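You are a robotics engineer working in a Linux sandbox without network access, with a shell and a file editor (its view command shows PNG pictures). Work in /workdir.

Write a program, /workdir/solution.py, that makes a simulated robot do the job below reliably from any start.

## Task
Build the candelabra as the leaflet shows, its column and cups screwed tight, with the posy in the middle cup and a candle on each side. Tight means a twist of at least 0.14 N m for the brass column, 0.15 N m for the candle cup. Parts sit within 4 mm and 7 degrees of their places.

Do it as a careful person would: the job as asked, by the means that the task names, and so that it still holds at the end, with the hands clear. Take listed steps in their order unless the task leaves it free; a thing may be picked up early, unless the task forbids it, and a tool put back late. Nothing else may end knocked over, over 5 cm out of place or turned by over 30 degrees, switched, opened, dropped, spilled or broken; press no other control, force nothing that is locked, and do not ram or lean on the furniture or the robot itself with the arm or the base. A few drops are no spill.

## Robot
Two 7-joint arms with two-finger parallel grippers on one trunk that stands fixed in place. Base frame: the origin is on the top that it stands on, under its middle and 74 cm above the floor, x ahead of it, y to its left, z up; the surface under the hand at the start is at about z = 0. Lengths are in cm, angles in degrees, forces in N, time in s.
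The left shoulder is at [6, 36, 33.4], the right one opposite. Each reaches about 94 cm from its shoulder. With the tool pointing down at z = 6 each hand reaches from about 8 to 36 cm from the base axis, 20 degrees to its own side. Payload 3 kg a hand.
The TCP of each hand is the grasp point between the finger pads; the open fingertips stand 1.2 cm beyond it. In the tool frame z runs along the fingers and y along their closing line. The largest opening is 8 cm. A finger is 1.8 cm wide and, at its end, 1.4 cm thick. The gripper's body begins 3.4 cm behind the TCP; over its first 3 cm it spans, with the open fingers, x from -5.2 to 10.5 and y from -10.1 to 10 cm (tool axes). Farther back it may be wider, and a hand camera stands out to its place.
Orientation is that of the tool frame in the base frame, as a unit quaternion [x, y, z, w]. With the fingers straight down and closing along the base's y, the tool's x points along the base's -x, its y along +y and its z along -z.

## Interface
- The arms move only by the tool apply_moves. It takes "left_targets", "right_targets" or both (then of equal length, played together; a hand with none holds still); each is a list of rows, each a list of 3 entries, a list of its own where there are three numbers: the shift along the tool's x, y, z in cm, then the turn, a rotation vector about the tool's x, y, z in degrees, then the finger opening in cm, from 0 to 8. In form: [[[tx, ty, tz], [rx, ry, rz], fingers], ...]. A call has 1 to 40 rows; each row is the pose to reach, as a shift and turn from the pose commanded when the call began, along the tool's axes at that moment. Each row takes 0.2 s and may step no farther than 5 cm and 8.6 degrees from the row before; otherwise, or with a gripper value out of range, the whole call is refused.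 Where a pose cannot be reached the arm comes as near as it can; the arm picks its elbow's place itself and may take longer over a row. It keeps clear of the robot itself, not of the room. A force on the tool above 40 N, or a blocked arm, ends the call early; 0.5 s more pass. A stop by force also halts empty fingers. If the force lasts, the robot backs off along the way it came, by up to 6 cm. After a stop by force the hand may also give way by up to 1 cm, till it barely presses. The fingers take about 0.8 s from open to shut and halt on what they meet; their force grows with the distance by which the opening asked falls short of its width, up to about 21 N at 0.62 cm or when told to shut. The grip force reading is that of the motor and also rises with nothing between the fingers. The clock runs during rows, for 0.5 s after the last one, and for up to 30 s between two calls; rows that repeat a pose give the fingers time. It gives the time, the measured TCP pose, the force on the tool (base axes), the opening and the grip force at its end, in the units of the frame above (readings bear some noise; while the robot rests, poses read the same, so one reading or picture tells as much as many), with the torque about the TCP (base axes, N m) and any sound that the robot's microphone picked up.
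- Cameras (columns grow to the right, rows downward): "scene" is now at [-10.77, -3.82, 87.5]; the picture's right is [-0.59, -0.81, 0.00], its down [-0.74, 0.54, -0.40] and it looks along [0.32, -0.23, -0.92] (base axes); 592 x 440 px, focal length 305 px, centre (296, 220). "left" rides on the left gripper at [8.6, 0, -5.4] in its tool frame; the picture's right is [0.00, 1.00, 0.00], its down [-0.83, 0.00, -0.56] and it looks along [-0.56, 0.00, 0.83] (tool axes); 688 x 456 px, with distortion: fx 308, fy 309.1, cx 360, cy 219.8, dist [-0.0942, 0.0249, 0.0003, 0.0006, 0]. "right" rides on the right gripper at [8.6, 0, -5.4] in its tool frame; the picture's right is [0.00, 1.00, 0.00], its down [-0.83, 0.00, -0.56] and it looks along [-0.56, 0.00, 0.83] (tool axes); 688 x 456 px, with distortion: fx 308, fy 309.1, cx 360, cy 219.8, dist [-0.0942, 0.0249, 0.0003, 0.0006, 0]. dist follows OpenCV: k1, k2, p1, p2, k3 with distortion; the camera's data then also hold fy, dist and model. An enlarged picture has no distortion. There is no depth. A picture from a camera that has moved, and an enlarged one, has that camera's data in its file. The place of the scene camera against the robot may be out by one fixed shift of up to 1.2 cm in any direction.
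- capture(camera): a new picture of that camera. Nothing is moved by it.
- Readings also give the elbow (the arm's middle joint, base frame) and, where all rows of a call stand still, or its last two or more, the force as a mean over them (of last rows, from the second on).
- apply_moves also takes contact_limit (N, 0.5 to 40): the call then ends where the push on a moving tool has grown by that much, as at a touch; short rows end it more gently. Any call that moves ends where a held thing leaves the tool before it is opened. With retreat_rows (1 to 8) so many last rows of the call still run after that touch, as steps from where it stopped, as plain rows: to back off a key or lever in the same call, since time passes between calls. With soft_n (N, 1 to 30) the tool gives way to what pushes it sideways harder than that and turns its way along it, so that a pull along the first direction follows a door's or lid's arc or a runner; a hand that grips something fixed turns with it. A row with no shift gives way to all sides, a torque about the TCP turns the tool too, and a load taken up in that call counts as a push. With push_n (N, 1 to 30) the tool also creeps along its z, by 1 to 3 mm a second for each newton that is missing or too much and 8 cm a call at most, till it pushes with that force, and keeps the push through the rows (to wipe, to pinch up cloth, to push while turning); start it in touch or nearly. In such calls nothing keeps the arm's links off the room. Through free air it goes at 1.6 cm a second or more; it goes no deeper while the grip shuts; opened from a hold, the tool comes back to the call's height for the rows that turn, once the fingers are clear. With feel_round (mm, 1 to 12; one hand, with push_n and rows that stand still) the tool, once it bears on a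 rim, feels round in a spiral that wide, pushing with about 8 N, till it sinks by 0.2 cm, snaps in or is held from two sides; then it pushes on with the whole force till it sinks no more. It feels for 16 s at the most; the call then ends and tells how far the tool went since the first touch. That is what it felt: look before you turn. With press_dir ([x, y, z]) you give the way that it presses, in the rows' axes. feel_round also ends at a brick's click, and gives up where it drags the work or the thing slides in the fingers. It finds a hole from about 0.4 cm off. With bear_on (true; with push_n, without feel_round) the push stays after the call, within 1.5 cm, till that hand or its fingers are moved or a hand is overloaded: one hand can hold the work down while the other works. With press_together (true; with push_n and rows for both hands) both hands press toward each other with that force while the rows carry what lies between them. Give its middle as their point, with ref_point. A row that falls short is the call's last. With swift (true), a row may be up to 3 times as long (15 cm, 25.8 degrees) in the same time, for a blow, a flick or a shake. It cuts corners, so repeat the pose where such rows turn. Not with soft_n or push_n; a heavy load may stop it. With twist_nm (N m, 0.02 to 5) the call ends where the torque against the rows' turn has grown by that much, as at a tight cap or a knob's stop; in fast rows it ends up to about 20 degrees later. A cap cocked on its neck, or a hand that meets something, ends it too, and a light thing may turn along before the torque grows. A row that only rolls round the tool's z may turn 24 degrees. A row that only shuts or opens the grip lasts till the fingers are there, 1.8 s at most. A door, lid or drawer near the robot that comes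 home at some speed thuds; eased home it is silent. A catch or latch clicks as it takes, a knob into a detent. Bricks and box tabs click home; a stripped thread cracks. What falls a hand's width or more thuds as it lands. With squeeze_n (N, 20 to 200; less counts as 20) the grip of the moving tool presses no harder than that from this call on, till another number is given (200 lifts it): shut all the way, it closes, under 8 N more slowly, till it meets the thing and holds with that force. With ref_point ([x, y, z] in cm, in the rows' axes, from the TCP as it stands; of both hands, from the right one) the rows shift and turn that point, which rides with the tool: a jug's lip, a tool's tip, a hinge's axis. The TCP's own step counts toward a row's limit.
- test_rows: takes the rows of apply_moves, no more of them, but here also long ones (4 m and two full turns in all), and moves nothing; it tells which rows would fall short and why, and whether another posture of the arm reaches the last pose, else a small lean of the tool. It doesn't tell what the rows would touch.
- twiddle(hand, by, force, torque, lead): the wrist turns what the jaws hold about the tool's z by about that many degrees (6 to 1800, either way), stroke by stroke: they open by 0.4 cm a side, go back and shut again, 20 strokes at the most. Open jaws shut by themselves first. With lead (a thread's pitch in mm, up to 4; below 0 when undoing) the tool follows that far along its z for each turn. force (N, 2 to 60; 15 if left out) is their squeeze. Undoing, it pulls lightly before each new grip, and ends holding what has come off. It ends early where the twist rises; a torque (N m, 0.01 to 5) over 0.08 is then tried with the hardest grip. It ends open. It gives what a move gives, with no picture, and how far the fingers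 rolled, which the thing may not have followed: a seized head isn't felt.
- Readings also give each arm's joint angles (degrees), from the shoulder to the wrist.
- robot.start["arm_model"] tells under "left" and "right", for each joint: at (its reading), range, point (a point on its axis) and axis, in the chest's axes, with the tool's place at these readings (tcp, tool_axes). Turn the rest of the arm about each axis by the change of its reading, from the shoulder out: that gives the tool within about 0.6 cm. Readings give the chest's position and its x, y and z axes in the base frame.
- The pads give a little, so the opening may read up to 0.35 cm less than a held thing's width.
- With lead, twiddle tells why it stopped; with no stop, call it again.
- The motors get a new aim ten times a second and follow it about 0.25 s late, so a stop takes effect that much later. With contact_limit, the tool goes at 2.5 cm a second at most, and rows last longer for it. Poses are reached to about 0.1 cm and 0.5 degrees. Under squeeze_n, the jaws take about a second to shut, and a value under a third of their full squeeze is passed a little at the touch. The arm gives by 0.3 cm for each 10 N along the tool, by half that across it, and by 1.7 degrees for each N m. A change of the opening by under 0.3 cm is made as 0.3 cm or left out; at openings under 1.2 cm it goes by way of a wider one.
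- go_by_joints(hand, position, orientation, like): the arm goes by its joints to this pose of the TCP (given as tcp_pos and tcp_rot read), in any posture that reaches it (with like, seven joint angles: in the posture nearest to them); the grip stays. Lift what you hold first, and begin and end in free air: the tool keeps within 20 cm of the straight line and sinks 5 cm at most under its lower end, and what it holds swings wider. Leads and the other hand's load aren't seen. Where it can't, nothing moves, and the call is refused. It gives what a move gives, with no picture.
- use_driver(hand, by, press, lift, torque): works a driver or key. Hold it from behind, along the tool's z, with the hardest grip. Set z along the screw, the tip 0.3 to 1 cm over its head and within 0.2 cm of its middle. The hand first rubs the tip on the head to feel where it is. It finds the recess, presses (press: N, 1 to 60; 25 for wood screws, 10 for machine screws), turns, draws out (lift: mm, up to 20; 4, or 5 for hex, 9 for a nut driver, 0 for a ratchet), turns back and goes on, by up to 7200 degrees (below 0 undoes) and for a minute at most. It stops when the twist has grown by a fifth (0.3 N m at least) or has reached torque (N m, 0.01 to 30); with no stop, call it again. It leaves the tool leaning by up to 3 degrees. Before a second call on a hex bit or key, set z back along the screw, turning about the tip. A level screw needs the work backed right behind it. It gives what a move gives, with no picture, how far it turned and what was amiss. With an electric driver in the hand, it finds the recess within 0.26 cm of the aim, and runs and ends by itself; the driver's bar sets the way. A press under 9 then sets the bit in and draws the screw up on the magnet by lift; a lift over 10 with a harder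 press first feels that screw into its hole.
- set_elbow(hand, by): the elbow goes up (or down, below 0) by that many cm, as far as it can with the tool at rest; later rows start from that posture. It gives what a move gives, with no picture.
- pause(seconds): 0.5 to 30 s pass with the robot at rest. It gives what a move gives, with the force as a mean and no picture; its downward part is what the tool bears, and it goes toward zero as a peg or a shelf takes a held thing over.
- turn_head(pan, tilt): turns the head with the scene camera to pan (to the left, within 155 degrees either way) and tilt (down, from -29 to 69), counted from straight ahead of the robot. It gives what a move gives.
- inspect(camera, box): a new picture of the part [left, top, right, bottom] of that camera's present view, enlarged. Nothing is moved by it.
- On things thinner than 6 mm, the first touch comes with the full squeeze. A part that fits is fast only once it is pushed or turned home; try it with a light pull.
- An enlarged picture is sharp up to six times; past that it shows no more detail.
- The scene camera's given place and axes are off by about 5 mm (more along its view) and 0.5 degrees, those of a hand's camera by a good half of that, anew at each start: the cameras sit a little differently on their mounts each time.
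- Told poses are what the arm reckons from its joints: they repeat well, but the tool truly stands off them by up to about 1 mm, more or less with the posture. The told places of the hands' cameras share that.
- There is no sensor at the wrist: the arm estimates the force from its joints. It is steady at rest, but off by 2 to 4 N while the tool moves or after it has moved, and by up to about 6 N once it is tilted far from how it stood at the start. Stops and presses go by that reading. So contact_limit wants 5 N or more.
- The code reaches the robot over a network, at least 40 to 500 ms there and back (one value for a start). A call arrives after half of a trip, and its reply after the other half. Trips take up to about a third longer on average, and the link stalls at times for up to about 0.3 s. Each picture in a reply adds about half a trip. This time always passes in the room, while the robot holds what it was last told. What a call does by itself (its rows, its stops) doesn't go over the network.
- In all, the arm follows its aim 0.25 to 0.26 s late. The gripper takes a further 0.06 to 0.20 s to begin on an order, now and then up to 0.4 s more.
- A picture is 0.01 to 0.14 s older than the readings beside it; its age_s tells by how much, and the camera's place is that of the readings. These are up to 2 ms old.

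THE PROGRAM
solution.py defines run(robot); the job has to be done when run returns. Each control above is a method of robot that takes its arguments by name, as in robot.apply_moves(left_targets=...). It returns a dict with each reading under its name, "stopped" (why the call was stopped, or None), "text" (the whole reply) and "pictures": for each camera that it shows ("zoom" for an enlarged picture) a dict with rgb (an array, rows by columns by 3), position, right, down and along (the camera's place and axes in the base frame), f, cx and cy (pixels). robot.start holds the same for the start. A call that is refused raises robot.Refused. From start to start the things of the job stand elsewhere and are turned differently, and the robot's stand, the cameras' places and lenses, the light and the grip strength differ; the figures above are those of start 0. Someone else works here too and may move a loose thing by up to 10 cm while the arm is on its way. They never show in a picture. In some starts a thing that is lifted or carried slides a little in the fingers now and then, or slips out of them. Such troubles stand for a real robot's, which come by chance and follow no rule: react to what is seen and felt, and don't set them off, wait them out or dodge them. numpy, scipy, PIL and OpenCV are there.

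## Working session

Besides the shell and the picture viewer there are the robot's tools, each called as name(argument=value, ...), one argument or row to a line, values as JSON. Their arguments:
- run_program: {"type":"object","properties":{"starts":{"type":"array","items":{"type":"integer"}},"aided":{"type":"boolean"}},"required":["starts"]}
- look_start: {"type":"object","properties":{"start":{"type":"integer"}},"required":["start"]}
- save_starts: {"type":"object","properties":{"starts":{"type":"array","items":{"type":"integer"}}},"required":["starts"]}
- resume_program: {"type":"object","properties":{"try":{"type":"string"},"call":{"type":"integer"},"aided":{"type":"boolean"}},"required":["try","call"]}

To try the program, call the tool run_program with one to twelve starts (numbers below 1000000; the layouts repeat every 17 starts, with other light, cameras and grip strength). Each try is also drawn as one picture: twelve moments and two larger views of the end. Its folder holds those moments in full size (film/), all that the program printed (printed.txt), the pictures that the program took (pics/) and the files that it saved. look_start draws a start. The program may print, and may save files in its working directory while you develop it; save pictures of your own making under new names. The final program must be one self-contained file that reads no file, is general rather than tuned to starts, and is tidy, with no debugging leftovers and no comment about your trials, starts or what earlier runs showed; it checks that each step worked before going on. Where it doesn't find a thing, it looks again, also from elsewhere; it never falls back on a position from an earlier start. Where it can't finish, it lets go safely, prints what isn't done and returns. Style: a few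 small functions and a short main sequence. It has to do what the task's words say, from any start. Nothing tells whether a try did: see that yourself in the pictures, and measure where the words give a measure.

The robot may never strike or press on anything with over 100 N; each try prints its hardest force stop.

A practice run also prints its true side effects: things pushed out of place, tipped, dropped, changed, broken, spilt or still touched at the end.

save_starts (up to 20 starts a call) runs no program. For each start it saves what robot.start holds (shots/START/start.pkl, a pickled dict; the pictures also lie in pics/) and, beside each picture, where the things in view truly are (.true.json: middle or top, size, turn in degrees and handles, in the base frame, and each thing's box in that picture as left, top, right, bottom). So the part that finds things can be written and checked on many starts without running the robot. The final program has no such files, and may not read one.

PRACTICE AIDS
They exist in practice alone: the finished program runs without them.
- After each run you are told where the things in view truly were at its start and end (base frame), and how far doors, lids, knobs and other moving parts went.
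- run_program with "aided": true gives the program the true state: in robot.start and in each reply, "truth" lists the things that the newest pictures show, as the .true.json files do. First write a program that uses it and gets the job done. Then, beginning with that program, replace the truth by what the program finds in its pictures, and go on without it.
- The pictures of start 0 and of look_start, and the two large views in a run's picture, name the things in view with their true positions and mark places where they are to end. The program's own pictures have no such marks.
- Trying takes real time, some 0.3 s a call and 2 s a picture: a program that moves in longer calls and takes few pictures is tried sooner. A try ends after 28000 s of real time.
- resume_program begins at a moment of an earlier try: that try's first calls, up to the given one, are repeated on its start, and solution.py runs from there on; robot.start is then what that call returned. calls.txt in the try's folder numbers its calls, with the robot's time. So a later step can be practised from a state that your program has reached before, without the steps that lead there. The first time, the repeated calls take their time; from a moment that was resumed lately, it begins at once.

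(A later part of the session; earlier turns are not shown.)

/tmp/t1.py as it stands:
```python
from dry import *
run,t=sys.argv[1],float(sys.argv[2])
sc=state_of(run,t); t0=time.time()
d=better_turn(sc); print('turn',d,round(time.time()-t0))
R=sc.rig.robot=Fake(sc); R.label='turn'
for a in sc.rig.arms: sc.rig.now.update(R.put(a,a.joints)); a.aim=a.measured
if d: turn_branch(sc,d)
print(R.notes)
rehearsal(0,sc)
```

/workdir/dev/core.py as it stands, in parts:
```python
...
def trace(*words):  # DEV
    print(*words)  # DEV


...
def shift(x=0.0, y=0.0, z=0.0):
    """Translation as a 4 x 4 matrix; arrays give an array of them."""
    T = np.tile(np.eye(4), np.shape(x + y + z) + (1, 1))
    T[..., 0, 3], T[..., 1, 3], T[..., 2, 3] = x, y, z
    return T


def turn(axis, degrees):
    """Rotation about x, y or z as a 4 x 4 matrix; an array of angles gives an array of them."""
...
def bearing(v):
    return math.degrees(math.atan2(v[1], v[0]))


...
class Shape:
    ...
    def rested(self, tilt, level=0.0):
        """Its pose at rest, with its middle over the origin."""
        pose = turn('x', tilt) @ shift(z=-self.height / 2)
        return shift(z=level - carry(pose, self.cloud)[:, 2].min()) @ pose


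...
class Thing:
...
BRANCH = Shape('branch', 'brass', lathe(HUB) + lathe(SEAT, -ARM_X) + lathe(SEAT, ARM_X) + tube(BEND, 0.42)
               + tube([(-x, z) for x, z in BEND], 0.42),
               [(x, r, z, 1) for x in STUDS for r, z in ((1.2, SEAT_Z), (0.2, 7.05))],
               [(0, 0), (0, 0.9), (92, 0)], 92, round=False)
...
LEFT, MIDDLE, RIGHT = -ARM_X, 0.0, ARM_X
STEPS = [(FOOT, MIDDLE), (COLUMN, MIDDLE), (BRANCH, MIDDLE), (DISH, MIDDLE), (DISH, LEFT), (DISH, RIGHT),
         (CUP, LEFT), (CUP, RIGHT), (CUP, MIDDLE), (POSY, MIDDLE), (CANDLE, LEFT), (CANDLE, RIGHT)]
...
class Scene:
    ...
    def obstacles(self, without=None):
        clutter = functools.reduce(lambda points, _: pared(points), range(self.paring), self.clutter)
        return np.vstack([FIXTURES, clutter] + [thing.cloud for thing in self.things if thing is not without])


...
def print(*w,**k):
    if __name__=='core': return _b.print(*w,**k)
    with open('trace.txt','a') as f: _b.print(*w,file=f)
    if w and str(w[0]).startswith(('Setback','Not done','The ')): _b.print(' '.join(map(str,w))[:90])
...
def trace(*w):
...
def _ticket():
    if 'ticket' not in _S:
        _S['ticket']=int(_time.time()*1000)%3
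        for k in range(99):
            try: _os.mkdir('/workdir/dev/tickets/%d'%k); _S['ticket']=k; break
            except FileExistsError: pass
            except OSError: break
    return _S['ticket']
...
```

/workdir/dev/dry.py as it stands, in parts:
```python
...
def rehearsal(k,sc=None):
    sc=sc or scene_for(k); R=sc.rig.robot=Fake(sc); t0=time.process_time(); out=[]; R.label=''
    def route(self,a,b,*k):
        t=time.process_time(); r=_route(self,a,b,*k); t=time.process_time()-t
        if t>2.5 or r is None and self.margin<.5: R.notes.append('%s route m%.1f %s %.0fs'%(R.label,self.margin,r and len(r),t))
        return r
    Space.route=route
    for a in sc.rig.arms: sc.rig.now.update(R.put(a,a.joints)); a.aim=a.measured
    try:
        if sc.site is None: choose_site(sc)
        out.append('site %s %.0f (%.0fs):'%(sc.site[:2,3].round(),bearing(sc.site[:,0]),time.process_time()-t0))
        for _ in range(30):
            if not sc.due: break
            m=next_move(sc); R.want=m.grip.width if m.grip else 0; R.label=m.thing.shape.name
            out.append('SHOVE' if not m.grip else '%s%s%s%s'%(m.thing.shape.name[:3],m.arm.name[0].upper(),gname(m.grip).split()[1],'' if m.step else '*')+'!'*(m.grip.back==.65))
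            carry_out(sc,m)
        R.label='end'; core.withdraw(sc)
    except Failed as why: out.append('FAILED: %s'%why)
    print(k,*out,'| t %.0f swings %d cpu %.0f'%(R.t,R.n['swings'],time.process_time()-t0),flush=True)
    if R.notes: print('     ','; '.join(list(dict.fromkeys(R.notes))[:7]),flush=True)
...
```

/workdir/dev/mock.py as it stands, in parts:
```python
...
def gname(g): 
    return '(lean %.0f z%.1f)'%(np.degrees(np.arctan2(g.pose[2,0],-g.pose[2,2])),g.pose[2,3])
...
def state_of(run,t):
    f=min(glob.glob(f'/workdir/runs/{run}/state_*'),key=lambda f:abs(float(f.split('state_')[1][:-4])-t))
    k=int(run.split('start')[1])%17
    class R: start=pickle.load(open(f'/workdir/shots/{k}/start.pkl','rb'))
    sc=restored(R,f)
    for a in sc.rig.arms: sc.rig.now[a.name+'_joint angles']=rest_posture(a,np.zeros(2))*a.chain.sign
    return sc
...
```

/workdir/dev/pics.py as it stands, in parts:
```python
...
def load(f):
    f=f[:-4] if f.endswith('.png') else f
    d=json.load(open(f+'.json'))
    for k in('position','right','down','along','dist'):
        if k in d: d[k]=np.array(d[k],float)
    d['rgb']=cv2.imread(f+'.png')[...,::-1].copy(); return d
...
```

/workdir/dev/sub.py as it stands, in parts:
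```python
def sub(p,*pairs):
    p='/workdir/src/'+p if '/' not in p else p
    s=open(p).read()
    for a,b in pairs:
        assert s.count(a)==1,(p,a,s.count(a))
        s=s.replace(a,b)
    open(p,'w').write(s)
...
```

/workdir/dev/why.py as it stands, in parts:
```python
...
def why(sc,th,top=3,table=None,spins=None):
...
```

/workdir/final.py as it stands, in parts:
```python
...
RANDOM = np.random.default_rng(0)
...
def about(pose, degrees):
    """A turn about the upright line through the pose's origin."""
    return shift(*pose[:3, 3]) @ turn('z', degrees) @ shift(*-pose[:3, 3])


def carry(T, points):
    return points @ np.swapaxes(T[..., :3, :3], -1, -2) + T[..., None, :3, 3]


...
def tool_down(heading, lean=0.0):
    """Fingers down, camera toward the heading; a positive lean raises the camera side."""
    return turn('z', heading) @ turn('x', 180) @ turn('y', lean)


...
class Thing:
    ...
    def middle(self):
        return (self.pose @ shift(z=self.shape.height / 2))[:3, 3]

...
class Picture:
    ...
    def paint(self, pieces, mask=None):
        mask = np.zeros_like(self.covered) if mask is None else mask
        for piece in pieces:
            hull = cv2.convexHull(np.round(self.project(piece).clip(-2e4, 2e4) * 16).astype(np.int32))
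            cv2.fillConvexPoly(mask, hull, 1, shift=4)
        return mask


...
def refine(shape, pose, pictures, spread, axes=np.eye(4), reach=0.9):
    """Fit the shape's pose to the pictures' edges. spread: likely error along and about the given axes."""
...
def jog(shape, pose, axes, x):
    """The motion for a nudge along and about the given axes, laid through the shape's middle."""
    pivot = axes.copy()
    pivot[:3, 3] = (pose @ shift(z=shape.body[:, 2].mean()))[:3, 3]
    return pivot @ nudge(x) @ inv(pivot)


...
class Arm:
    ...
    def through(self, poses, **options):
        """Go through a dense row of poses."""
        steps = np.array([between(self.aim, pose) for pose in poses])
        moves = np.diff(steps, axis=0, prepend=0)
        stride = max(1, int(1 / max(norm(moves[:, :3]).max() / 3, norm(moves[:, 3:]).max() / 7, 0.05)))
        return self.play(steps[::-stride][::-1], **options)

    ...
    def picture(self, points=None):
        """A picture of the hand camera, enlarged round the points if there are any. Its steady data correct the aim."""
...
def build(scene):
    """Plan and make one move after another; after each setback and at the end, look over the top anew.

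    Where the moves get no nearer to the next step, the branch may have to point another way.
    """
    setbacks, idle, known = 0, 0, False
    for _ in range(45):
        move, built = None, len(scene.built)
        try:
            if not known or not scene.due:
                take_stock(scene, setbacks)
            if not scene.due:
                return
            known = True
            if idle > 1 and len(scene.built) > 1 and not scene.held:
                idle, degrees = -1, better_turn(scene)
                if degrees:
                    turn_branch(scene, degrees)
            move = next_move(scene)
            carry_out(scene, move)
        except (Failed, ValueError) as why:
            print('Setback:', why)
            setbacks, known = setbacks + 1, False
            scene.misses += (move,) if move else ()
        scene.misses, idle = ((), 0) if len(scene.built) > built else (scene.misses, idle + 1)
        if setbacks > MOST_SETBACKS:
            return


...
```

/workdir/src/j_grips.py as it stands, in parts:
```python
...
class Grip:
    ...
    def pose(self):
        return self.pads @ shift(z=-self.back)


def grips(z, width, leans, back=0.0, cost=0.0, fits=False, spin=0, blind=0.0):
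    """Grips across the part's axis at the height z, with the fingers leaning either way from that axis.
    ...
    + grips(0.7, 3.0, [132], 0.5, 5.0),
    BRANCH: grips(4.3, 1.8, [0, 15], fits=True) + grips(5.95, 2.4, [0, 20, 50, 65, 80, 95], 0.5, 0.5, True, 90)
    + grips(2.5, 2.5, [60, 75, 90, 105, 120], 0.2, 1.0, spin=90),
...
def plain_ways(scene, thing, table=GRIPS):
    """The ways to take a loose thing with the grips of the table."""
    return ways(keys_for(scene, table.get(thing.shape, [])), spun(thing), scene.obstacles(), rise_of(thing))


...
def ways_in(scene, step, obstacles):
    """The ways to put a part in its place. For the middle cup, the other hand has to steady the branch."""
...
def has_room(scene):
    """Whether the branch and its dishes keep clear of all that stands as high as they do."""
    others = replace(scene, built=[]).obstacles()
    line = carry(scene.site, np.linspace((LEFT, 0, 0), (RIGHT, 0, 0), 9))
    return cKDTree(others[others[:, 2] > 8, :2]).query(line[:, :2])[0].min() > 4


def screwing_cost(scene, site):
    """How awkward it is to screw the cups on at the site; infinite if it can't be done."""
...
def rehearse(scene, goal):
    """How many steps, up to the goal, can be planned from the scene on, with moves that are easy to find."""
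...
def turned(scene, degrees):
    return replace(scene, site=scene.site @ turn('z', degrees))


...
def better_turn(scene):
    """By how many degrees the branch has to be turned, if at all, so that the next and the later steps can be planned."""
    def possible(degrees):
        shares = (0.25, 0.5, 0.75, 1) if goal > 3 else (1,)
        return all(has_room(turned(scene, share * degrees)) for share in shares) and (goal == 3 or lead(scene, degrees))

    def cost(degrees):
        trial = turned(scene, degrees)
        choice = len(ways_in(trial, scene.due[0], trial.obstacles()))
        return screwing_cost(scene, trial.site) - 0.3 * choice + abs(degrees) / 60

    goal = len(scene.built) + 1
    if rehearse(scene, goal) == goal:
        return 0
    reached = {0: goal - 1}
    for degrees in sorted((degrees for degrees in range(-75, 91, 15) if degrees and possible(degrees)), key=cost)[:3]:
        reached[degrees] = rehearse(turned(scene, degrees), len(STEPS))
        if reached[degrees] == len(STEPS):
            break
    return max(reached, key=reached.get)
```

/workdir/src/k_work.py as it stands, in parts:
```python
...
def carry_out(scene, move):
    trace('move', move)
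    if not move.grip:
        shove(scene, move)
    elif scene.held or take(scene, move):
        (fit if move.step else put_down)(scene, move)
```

```bash
cd /workdir && ./build && cat > /tmp/t10.py <<'E'
from dry import *
t=float(sys.argv[1])
sc=state_of('040_start73',t); print(sc.site[:2,3],bearing(sc.site[:,0]),len(sc.built))
th=[t for t in sc.loose if t.shape is BRANCH][0]; print(th.middle,th.pose[:3,2])
here=plain_ways(sc,th); print('here',[(a.name[0],gname(g)) for a,g in here])
for d in (range(-75,91,15) if t>600 else [0]):
    tr=turned(sc,d); there=ways_in(tr,(BRANCH,MIDDLE),tr.obstacles(th))
    print(d,has_room(tr),round(screwing_cost(sc,tr.site),1),[(a.name[0]+gname(g)[5:]) for a,g in there],flush=True)
E
(timeout 200 ./py /tmp/t10.py 73 > /tmp/o2.txt 2>&1 &); timeout 200 ./py /tmp/t10.py 656; cat /tmp/o2.txt
```

```text
[ 39.56 -21.34] 90.0 2
[29.5  -4.5   1.28] [ 1.   -0.   -0.03]
here [('l', '(lean 65 z6.2)'), ('l', '(lean 95 z5.9)'), ('l', '(lean -65 z6.2)'), ('l', '(lean -95 z5.9)'), ('l', '(lean 80 z6.0)'), ('l', '(lean -80 z6.0)'), ('l', '(lean -120 z2.4)'), ('l', '(lean 120 z2.4)'), ('l', '(lean -60 z2.6)'), ('l', '(lean -105 z2.4)'), ('l', '(lean 75 z2.6)'), ('l', '(lean 105 z2.4)'), ('l', '(lean -75 z2.6)'), ('l', '(lean 90 z2.5)'), ('l', '(lean -90 z2.5)'), ('r', '(lean 95 z5.9)'), ('r', '(lean -95 z5.9)'), ('r', '(lean 65 z6.2)'), ('r', '(lean -65 z6.2)'), ('r', '(lean 80 z6.0)'), ('r', '(lean -80 z6.0)'), ('r', '(lean -105 z2.4)'), ('r', '(lean 105 z2.4)'), ('r', '(lean 120 z2.4)'), ('r', '(lean -60 z2.6)'), ('r', '(lean 75 z2.6)'), ('r', '(lean 90 z2.5)'), ('r', '(lean -75 z2.6)'), ('r', '(lean -90 z2.5)')]
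-75 False inf ['l -15 z4.3)', 'l 15 z4.3)', 'l 0 z4.3)', 'l -20 z6.4)', 'l 20 z6.4)', 'l -50 z6.3)', 'l 50 z6.3)', 'l 0 z6.5)', 'r 15 z4.3)', 'r -15 z4.3)', 'r 0 z4.3)', 'r -50 z6.3)', 'r -20 z6.4)', 'r 50 z6.3)', 'r 20 z6.4)', 'r 0 z6.5)']
-60 False inf ['l -15 z4.3)', 'l 15 z4.3)', 'l 0 z4.3)', 'l -50 z6.3)', 'l -20 z6.4)', 'l 50 z6.3)', 'l 20 z6.4)', 'l 0 z6.5)', 'r 15 z4.3)', 'r -15 z4.3)', 'r 0 z4.3)', 'r -65 z6.2)', 'r -50 z6.3)', 'r 65 z6.2)', 'r -20 z6.4)', 'r 0 z6.5)', 'r 20 z6.4)', 'r 50 z6.3)']
-45 True inf ['l -15 z4.3)', 'l 0 z4.3)', 'l 15 z4.3)', 'l -65 z6.2)', 'l -50 z6.3)', 'l 65 z6.2)', 'l -20 z6.4)', 'l 20 z6.4)', 'l 50 z6.3)', 'l 0 z6.5)', 'r 15 z4.3)', 'r -15 z4.3)', 'r 0 z4.3)', 'r -65 z6.2)', 'r -50 z6.3)', 'r 65 z6.2)', 'r 50 z6.3)', 'r -20 z6.4)', 'r 20 z6.4)', 'r 0 z6.5)']
-30 True 6.0 ['l -15 z4.3)', 'l 0 z4.3)', 'l 15 z4.3)', 'l 50 z6.3)', 'l -20 z6.4)', 'l 20 z6.4)', 'l 0 z6.5)', 'r 15 z4.3)', 'r -15 z4.3)', 'r 0 z4.3)', 'r 50 z6.3)', 'r -20 z6.4)', 'r 20 z6.4)', 'r 0 z6.5)', 'r -50 z6.3)']
-15 True 5.4 ['l -15 z4.3)', 'l 0 z4.3)', 'l 15 z4.3)', 'l 50 z6.3)', 'l -20 z6.4)', 'l 20 z6.4)', 'l 0 z6.5)', 'r 15 z4.3)', 'r -15 z4.3)', 'r 0 z4.3)', 'r 50 z6.3)', 'r -20 z6.4)', 'r 20 z6.4)', 'r 0 z6.5)']
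0 True 5.2 ['l -15 z4.3)', 'l 15 z4.3)', 'l 0 z4.3)', 'l 50 z6.3)', 'l -20 z6.4)', 'l 20 z6.4)', 'l 0 z6.5)', 'r 15 z4.3)', 'r -15 z4.3)', 'r 0 z4.3)', 'r 50 z6.3)', 'r 20 z6.4)', 'r -20 z6.4)', 'r 0 z6.5)']
15 True 5.1 ['l -15 z4.3)', 'l 0 z4.3)', 'l 15 z4.3)', 'l -20 z6.4)', 'l 20 z6.4)', 'l 0 z6.5)', 'r -15 z4.3)', 'r 15 z4.3)', 'r 0 z4.3)', 'r -50 z6.3)', 'r 50 z6.3)', 'r 20 z6.4)', 'r -20 z6.4)', 'r 0 z6.5)']
30 True 5.2 ['l -15 z4.3)', 'l 15 z4.3)', 'l 0 z4.3)', 'l -20 z6.4)', 'l 20 z6.4)', 'l 0 z6.5)', 'r -15 z4.3)', 'r 0 z4.3)', 'r 15 z4.3)', 'r 20 z6.4)', 'r -20 z6.4)', 'r 0 z6.5)']
45 False inf ['l -15 z4.3)', 'l 15 z4.3)', 'l 0 z4.3)', 'l -50 z6.3)', 'l 50 z6.3)', 'l -20 z6.4)', 'l 0 z6.5)', 'l 20 z6.4)', 'r -15 z4.3)', 'r 15 z4.3)', 'r 0 z4.3)', 'r -20 z6.4)', 'r 20 z6.4)', 'r -50 z6.3)', 'r 0 z6.5)', 'r 50 z6.3)']
60 False inf ['l -15 z4.3)', 'l 15 z4.3)', 'l 0 z4.3)', 'l -20 z6.4)', 'l 0 z6.5)', 'l 50 z6.3)', 'l -50 z6.3)', 'l 20 z6.4)', 'r -15 z4.3)', 'r 15 z4.3)', 'r 0 z4.3)', 'r 65 z6.2)', 'r 20 z6.4)', 'r -50 z6.3)', 'r 50 z6.3)', 'r -20 z6.4)', 'r 0 z6.5)']
75 False inf ['l -15 z4.3)', 'l 15 z4.3)', 'l 0 z4.3)', 'l -20 z6.4)', 'l 80 z6.0)', 'l -80 z6.0)', 'l 0 z6.5)', 'l -65 z6.2)', 'l 50 z6.3)', 'l 65 z6.2)', 'l 20 z6.4)', 'l -50 z6.3)', 'r 15 z4.3)', 'r 0 z4.3)', 'r -15 z4.3)', 'r -80 z6.0)', 'r 50 z6.3)', 'r -50 z6.3)', 'r 20 z6.4)', 'r 80 z6.0)', 'r -20 z6.4)', 'r 0 z6.5)', 'r -65 z6.2)', 'r 65 z6.2)']
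90 False inf ['l -15 z4.3)', 'l 15 z4.3)', 'l 0 z4.3)', 'l -80 z6.0)', 'l -20 z6.4)', 'l 80 z6.0)', 'l 0 z6.5)', 'l -65 z6.2)', 'l -50 z6.3)', 'l 65 z6.2)', 'l 20 z6.4)', 'l 50 z6.3)', 'r 15 z4.3)', 'r -15 z4.3)', 'r 0 z4.3)', 'r -80 z6.0)', 'r -65 z6.2)', 'r -50 z6.3)', 'r 80 z6.0)', 'r 50 z6.3)', 'r -20 z6.4)', 'r 20 z6.4)', 'r 0 z6.5)', 'r 65 z6.2)']
[ 40.  -22.5] 90.0 0
[42.64 -0.98  1.29] [ 1.   -0.05 -0.03]
here [('l', '(lean -90 z2.5)'), ('r', '(lean -90 z2.5)')]
0 True 5.2 ['l -15 z4.3)', 'l 15 z4.3)', 'l 0 z4.3)', 'l 65 z6.2)', 'l -20 z6.4)', 'l 20 z6.4)', 'l 0 z6.5)', 'r -15 z4.3)', 'r 15 z4.3)', 'r 0 z4.3)', 'r 20 z6.4)', 'r -20 z6.4)', 'r 0 z6.5)']
```

```bash
cd /workdir && cat > /tmp/t11.py <<'E'
from why import *
sc=state_of('040_start73',656)
th=[t for t in sc.loose if t.shape is BRANCH][0]
for z,l,b in ((5.95,50,.5),(5.95,57,.5),(6.05,50,.55),(6.05,57,.55),(6.1,45,.6)):
    print(z,l,b); why(sc,th,1,grips(z,2.4,[l],b,0.5,True,90))
E
timeout 100 ./py /tmp/t11.py
```

```text
5.95 50 0.5
   left hand 0.63 link 6.67 (lean -50 z6.3) 0 2 43 0.63 clutter[58.  -5.  22.5] [-0.67  0.   -0.74]
   right hand 0.63 link 6.67 (lean -50 z6.3) 0 2 43 0.63 clutter[58.  -5.  22.5] [-0.67  0.   -0.74]
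5.95 57 0.5
   left hand 1.41 link 6.67 (lean -57 z6.2) 0 0 15 0.17 branch[30.8 -7.3  1.2] [-0.57  0.   -0.82]
   right hand 1.41 link 6.67 (lean -57 z6.2) 0 0 15 0.17 branch[30.8 -7.3  1.2] [-0.57  0.   -0.82]
6.05 50 0.55
   left hand 0.51 link 6.67 (lean -50 z6.4) 0 2 43 0.51 clutter[58.  -5.  22.5] [-0.67  0.   -0.74]
   right hand 0.51 link 6.67 (lean -50 z6.4) 0 2 43 0.51 clutter[58.  -5.  22.5] [-0.67  0.   -0.74]
6.05 57 0.55
   left hand 2.33 link 6.67 (lean -57 z6.3) 0 0 15 0.28 branch[30.9 -7.6  1.2] [-0.57  0.   -0.82]
   right hand 2.33 link 6.67 (lean -57 z6.3) 0 0 15 0.28 branch[30.9 -7.6  1.2] [-0.57  0.   -0.82]
6.1 45 0.6
   left hand -2.06 link 6.67 (lean -45 z6.5) 0 2 43 -2.06 clutter[57.  -5.  20.5] [-0.73  0.   -0.68]
   right hand -2.06 link 6.67 (lean -45 z6.5) 0 2 43 -2.06 clutter[57.  -5.  20.5] [-0.73  0.   -0.68]
```

```bash
cd /workdir && cat > /tmp/e.py <<'E'
import sys; sys.path.insert(0,'/workdir/dev')
from sub import *
sub('j_grips.py',
("[0, 20, 50, 65, 80, 95], 0.5","[0, 20, 50, 57, 65, 80, 95], 0.5"),
('''key=cost)[:3]:
        reached[degrees] = rehearse(turned(scene, degrees), len(STEPS))
        if reached[degrees] == len(STEPS):
            break
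''','''key=cost)[:7]:
        reached[degrees] = rehearse(turned(scene, degrees), len(STEPS))
        if reached[degrees] == len(STEPS) or sum(steps >= goal for steps in reached.values()) == 3:
            break
'''))
E
python3 /tmp/e.py; ./build; sed -i "s/^R=sc.rig.robot=Fake/sys.stdout.flush(); R=sc.rig.robot=Fake/" /tmp/t1.py
cat > /tmp/t12.py <<'E'
from dry import *
sc=state_of('040_start73',656)
for d in (0,-15,15,-30,30):
    tr=turned(sc,d); th=[t for t in sc.loose if t.shape is BRANCH][0]; there=ways_in(tr,(BRANCH,MIDDLE),tr.obstacles(th))
    print(d,[(a.name[0]+gname(g)[5:]) for a,g in there if abs(g.pose[2,0])>.7],flush=True)
for spot in ((24,-4),(20,5)):
    th=Thing(BRANCH,shift(*spot)@turn('z',90)@BRANCH.rested(92)); s=replace(sc,loose=[th])
    print([(a.name[0]+gname(g)[5:]) for a,g in plain_ways(s,th) if g.fits])
E
(timeout 300 ./py /tmp/t1.py 040_start73 656 > /tmp/o1.txt 2>&1 &); timeout 100 ./py /tmp/t12.py; sleep 100; cat /tmp/o1.txt
```

```text
0 ['l 50 z6.3)', 'r 50 z6.3)']
-15 ['l 50 z6.3)', 'r 50 z6.3)']
15 ['r -50 z6.3)', 'r 50 z6.3)']
-30 ['l 50 z6.3)', 'r 50 z6.3)', 'r -50 z6.3)']
30 []
['l 65 z6.2)', 'l 95 z5.9)', 'l -95 z5.9)', 'l -57 z6.2)', 'l -50 z6.3)', 'l -65 z6.2)', 'l 80 z6.0)', 'l -80 z6.0)', 'r -95 z5.9)', 'r 95 z5.9)', 'r 65 z6.2)', 'r -65 z6.2)', 'r -57 z6.2)', 'r -50 z6.3)', 'r -80 z6.0)', 'r 80 z6.0)']
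['l -95 z5.9)', 'l 95 z5.9)', 'l 80 z6.0)', 'l -65 z6.2)', 'l -80 z6.0)', 'l -57 z6.2)', 'l -50 z6.3)', 'r -95 z5.9)', 'r -57 z6.2)', 'r -50 z6.3)', 'r -65 z6.2)', 'r 95 z5.9)', 'r -80 z6.0)', 'r 80 z6.0)']
```

```bash
cd /workdir && (timeout 280 ./py dev/dry.py 13 > /tmp/o2.txt 2>&1 &) ; for i in $(seq 50); do pgrep -f t1.py >/dev/null || break; sleep 4; done; cat /tmp/o1.txt
```

```text
turn -45 185
[]
0 site [ 40. -21.] 45 (0s): braR-57 disL-15 disL-15 disL45 cupL0 cupL0 cupL52* cupR0 posR-62 canR-60 canR-42 | t 548 swings 133 cpu 59
```

```bash
cd /workdir && cat > /tmp/e.py <<'E'
import sys; sys.path.insert(0,'/workdir/dev')
from sub import *
sub('k_work.py',
('''    trace('move', move)
''','''    trace('move', move)
    purpose = 'fitting' if move.step else 'moving' if move.grip else 'pushing'
    print(f'{scene.rig.now["t"]:.0f} s: {purpose} the {move.thing.shape.name} with the {move.arm.name} hand')
'''))
E
python3 /tmp/e.py; ./build; python3 dev/strip.py; awk 'length>124{print FILENAME": "FNR": "$0}' final.py; head -c 600 runs/040_start73/calls.txt; cat /tmp/o2.txt; cat dev/strip.py | head -30
```

```text
unknown: []
unused: []
2215 lines; longest 131 ; DEV/trace left: 0
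final.py: 501:             fit = refine(shape, jog(shape, start, axes, RANDOM.uniform(-wide, wide) * spread) @ start, pictures, spread, axes)
final.py: 687:             picture.covered = cv2.dilate(picture.paint([carry(pose, piece) for piece in self.load.pieces]), np.ones((15, 15)))
final.py: 1514:         tips = shift(*thing.middle[:2], low + 1.4) @ line @ shift(rear, aside, up) @ tool_down(heading, lean) @ shift(z=-0.9)
final.py: 2070:         stop = arm.through([about(scene.site, share * degrees) @ arm.aim for share in np.linspace(0, 1, 25)[1:]], contact_limit=12)
1 1.6 s apply_moves
2 1.9 s capture
3 2.2 s inspect
4 2.5 s inspect
5 4.8 s apply_moves
6 5.0 s capture
7 5.4 s inspect
8 5.7 s inspect
9 9.0 s go_by_joints
10 11.5 s go_by_joints
11 13.4 s go_by_joints
12 15.5 s go_by_joints
13 17.8 s go_by_joints
14 19.9 s go_by_joints
15 20.8 s apply_moves
16 21.7 s apply_moves
17 24.4 s go_by_joints
18 26.9 s go_by_joints
19 29.4 s go_by_joints
20 29.6 s capture
21 32.3 s go_by_joints
22 34.7 s go_by_joints
23 37.1 s go_by_joints
24 37.3 s capture
25 39.1 s go_by_joints
26 40.6 s go_by_joints
27 40.8 s capture
28 42.9 s go_by_joints
29 43.1 s capture
30 45"src/*.py without the development lines -> /workdir/final.py"
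import ast, glob, re, sys, builtins
text = ''.join(open(f).read() for f in sorted(glob.glob('/workdir/src/*.py')))
lines = text.split('\n')
drop = {i for i, l in enumerate(lines) if l.rstrip().endswith('# DEV')}
for node in ast.walk(ast.parse(text)):
    if isinstance(node, ast.Expr) and isinstance(node.value, ast.Call) and getattr(node.value.func, 'id', '') == 'trace':
        drop |= set(range(node.lineno - 1, node.end_lineno))
text = '\n'.join(l for i, l in enumerate(lines) if i not in drop)
tree = ast.parse(text)
lines = text.split('\n')
for node in ast.walk(tree):
    if isinstance(node, ast.ExceptHandler) and node.name and not any(isinstance(n, ast.Name) and n.id == node.name for n in ast.walk(node)):
        lines[node.lineno - 1] = lines[node.lineno - 1].replace(' as ' + node.name, '')
text = re.sub(r'\n{4,}', '\n\n\n', '\n'.join(lines)).rstrip() + '\n'
open('/workdir/final.py', 'w').write(text)
tree = ast.parse(text)
# lint: unknown and unused names
stored, loaded = {}, set()
for n in ast.walk(tree):
    if isinstance(n, ast.Name):
        if isinstance(n.ctx, ast.Load): loaded.add(n.id)
        else: stored.setdefault(n.id, n.lineno)
    elif isinstance(n, (ast.FunctionDef, ast.ClassDef)): stored.setdefault(n.name, n.lineno)
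    elif isinstance(n, ast.arg): stored.setdefault(n.arg, n.lineno)
    elif isinstance(n, ast.alias): stored.setdefault((n.asname or n.name).split('.')[0], n.lineno)
    elif isinstance(n, ast.ExceptHandler) and n.name: stored.setdefault(n.name, n.lineno)
    elif isinstance(n, ast.Attribute): loaded.add('.' + n.attr)
print('unknown:', sorted(n for n in loaded if n[0] != '.' and n not in stored and not hasattr(builtins, n)))
print('unused:', sorted(n for n in stored if n not in loaded and '.' + n not in loaded and not n.startswith('_')))
```

```bash
cd /workdir && cat > /tmp/e.py <<'E'
import sys; sys.path.insert(0,'/workdir/dev')
from sub import *
sub('d_see.py',("            fit = refine(shape, jog(shape, start, axes, RANDOM.uniform(-wide, wide) * spread) @ start, pictures, spread, axes)\n",
"            jogged = jog(shape, start, axes, RANDOM.uniform(-wide, wide) * spread) @ start\n            fit = refine(shape, jogged, pictures, spread, axes)\n"))
sub('e_move.py',("            picture.covered = cv2.dilate(picture.paint([carry(pose, piece) for piece in self.load.pieces]), np.ones((15, 15)))\n",
"            outline = picture.paint([carry(pose, piece) for piece in self.load.pieces])\n            picture.covered = cv2.dilate(outline, np.ones((15, 15)))\n"))
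sub('j_grips.py',("        tips = shift(*thing.middle[:2], low + 1.4) @ line @ shift(rear, aside, up) @ tool_down(heading, lean) @ shift(z=-0.9)\n",
"        touch = shift(*thing.middle[:2], low + 1.4) @ line @ shift(rear, aside, up)\n        tips = touch @ tool_down(heading, lean) @ shift(z=-0.9)\n"))
sub('k_work.py',("        stop = arm.through([about(scene.site, share * degrees) @ arm.aim for share in np.linspace(0, 1, 25)[1:]], contact_limit=12)\n",
"        arc = [about(scene.site, share * degrees) @ arm.aim for share in np.linspace(0, 1, 25)[1:]]\n        stop = arm.through(arc, contact_limit=12)\n"))
sub('z_main.py',("except (Failed, ValueError) as why:","except (Failed, ValueError, LookupError) as why:"))
E
python3 /tmp/e.py; ./build; python3 dev/strip.py; cat > dev/scope.py <<'E'
import dis,builtins,sys,types
src=open('/workdir/final.py').read(); code=compile(src,'final','exec'); g={}; exec(code,g)
def walk(c):
    for i in dis.get_instructions(c):
        if i.opname=='LOAD_GLOBAL' and i.argval not in g and not hasattr(builtins,i.argval): print('unknown global',c.co_name,i.argval)
    for k in c.co_consts:
        if isinstance(k,types.CodeType): walk(k)
walk(code); print('scope ok')
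E
python3 dev/scope.py; diff <(cat src/*.py) final.py | grep '^<' | grep -v "trace(" | cut -c1-140; cat /tmp/o2.txt
```

```text
unknown: []
unused: []
2219 lines; longest 124 ; DEV/trace left: 0
scope ok
<     print(*words)  # DEV
< 
< 
<         log_call(control, arguments, reply)  # DEV
<     except Refusal as why:
<     if stop or abs(arm.joints - q).max() > 12:  # DEV
<     dump_survey(pictures)  # DEV
<         thing.merit = merit  # DEV
<         ALL.append(thing)  # DEV
< ALL = []  # DEV
< 
< 
<         except Failed as why:
<         before = pose  # DEV
<     force = arm.reading('wrist_force')  # DEV
<           part.pose[:3, 3], round(part.tilt, 1), 'spring', between(start, arm.measured)[5] - turned, 'abs', wound)
<             checkpoint(scene)  # DEV
<             force_turn(scene)  # DEV
<             trace_error(why)  # DEV
13 site [25. -2.] 105 (79s): colR75* colL0 braR-90* braR-65 disL15 disL35 disR-15 cupL0 cupR0 cupL52* cupR0 posL62 canL-42 canR-42 | t 723 swings 181 cpu 160
```

```bash
cd /workdir && cp final.py solution.py && rm -rf dev/src_041 && cp -r src dev/src_041 && cp final.py dev/final_041.py; pkill -f dry.py
```

```text
(no output)
```

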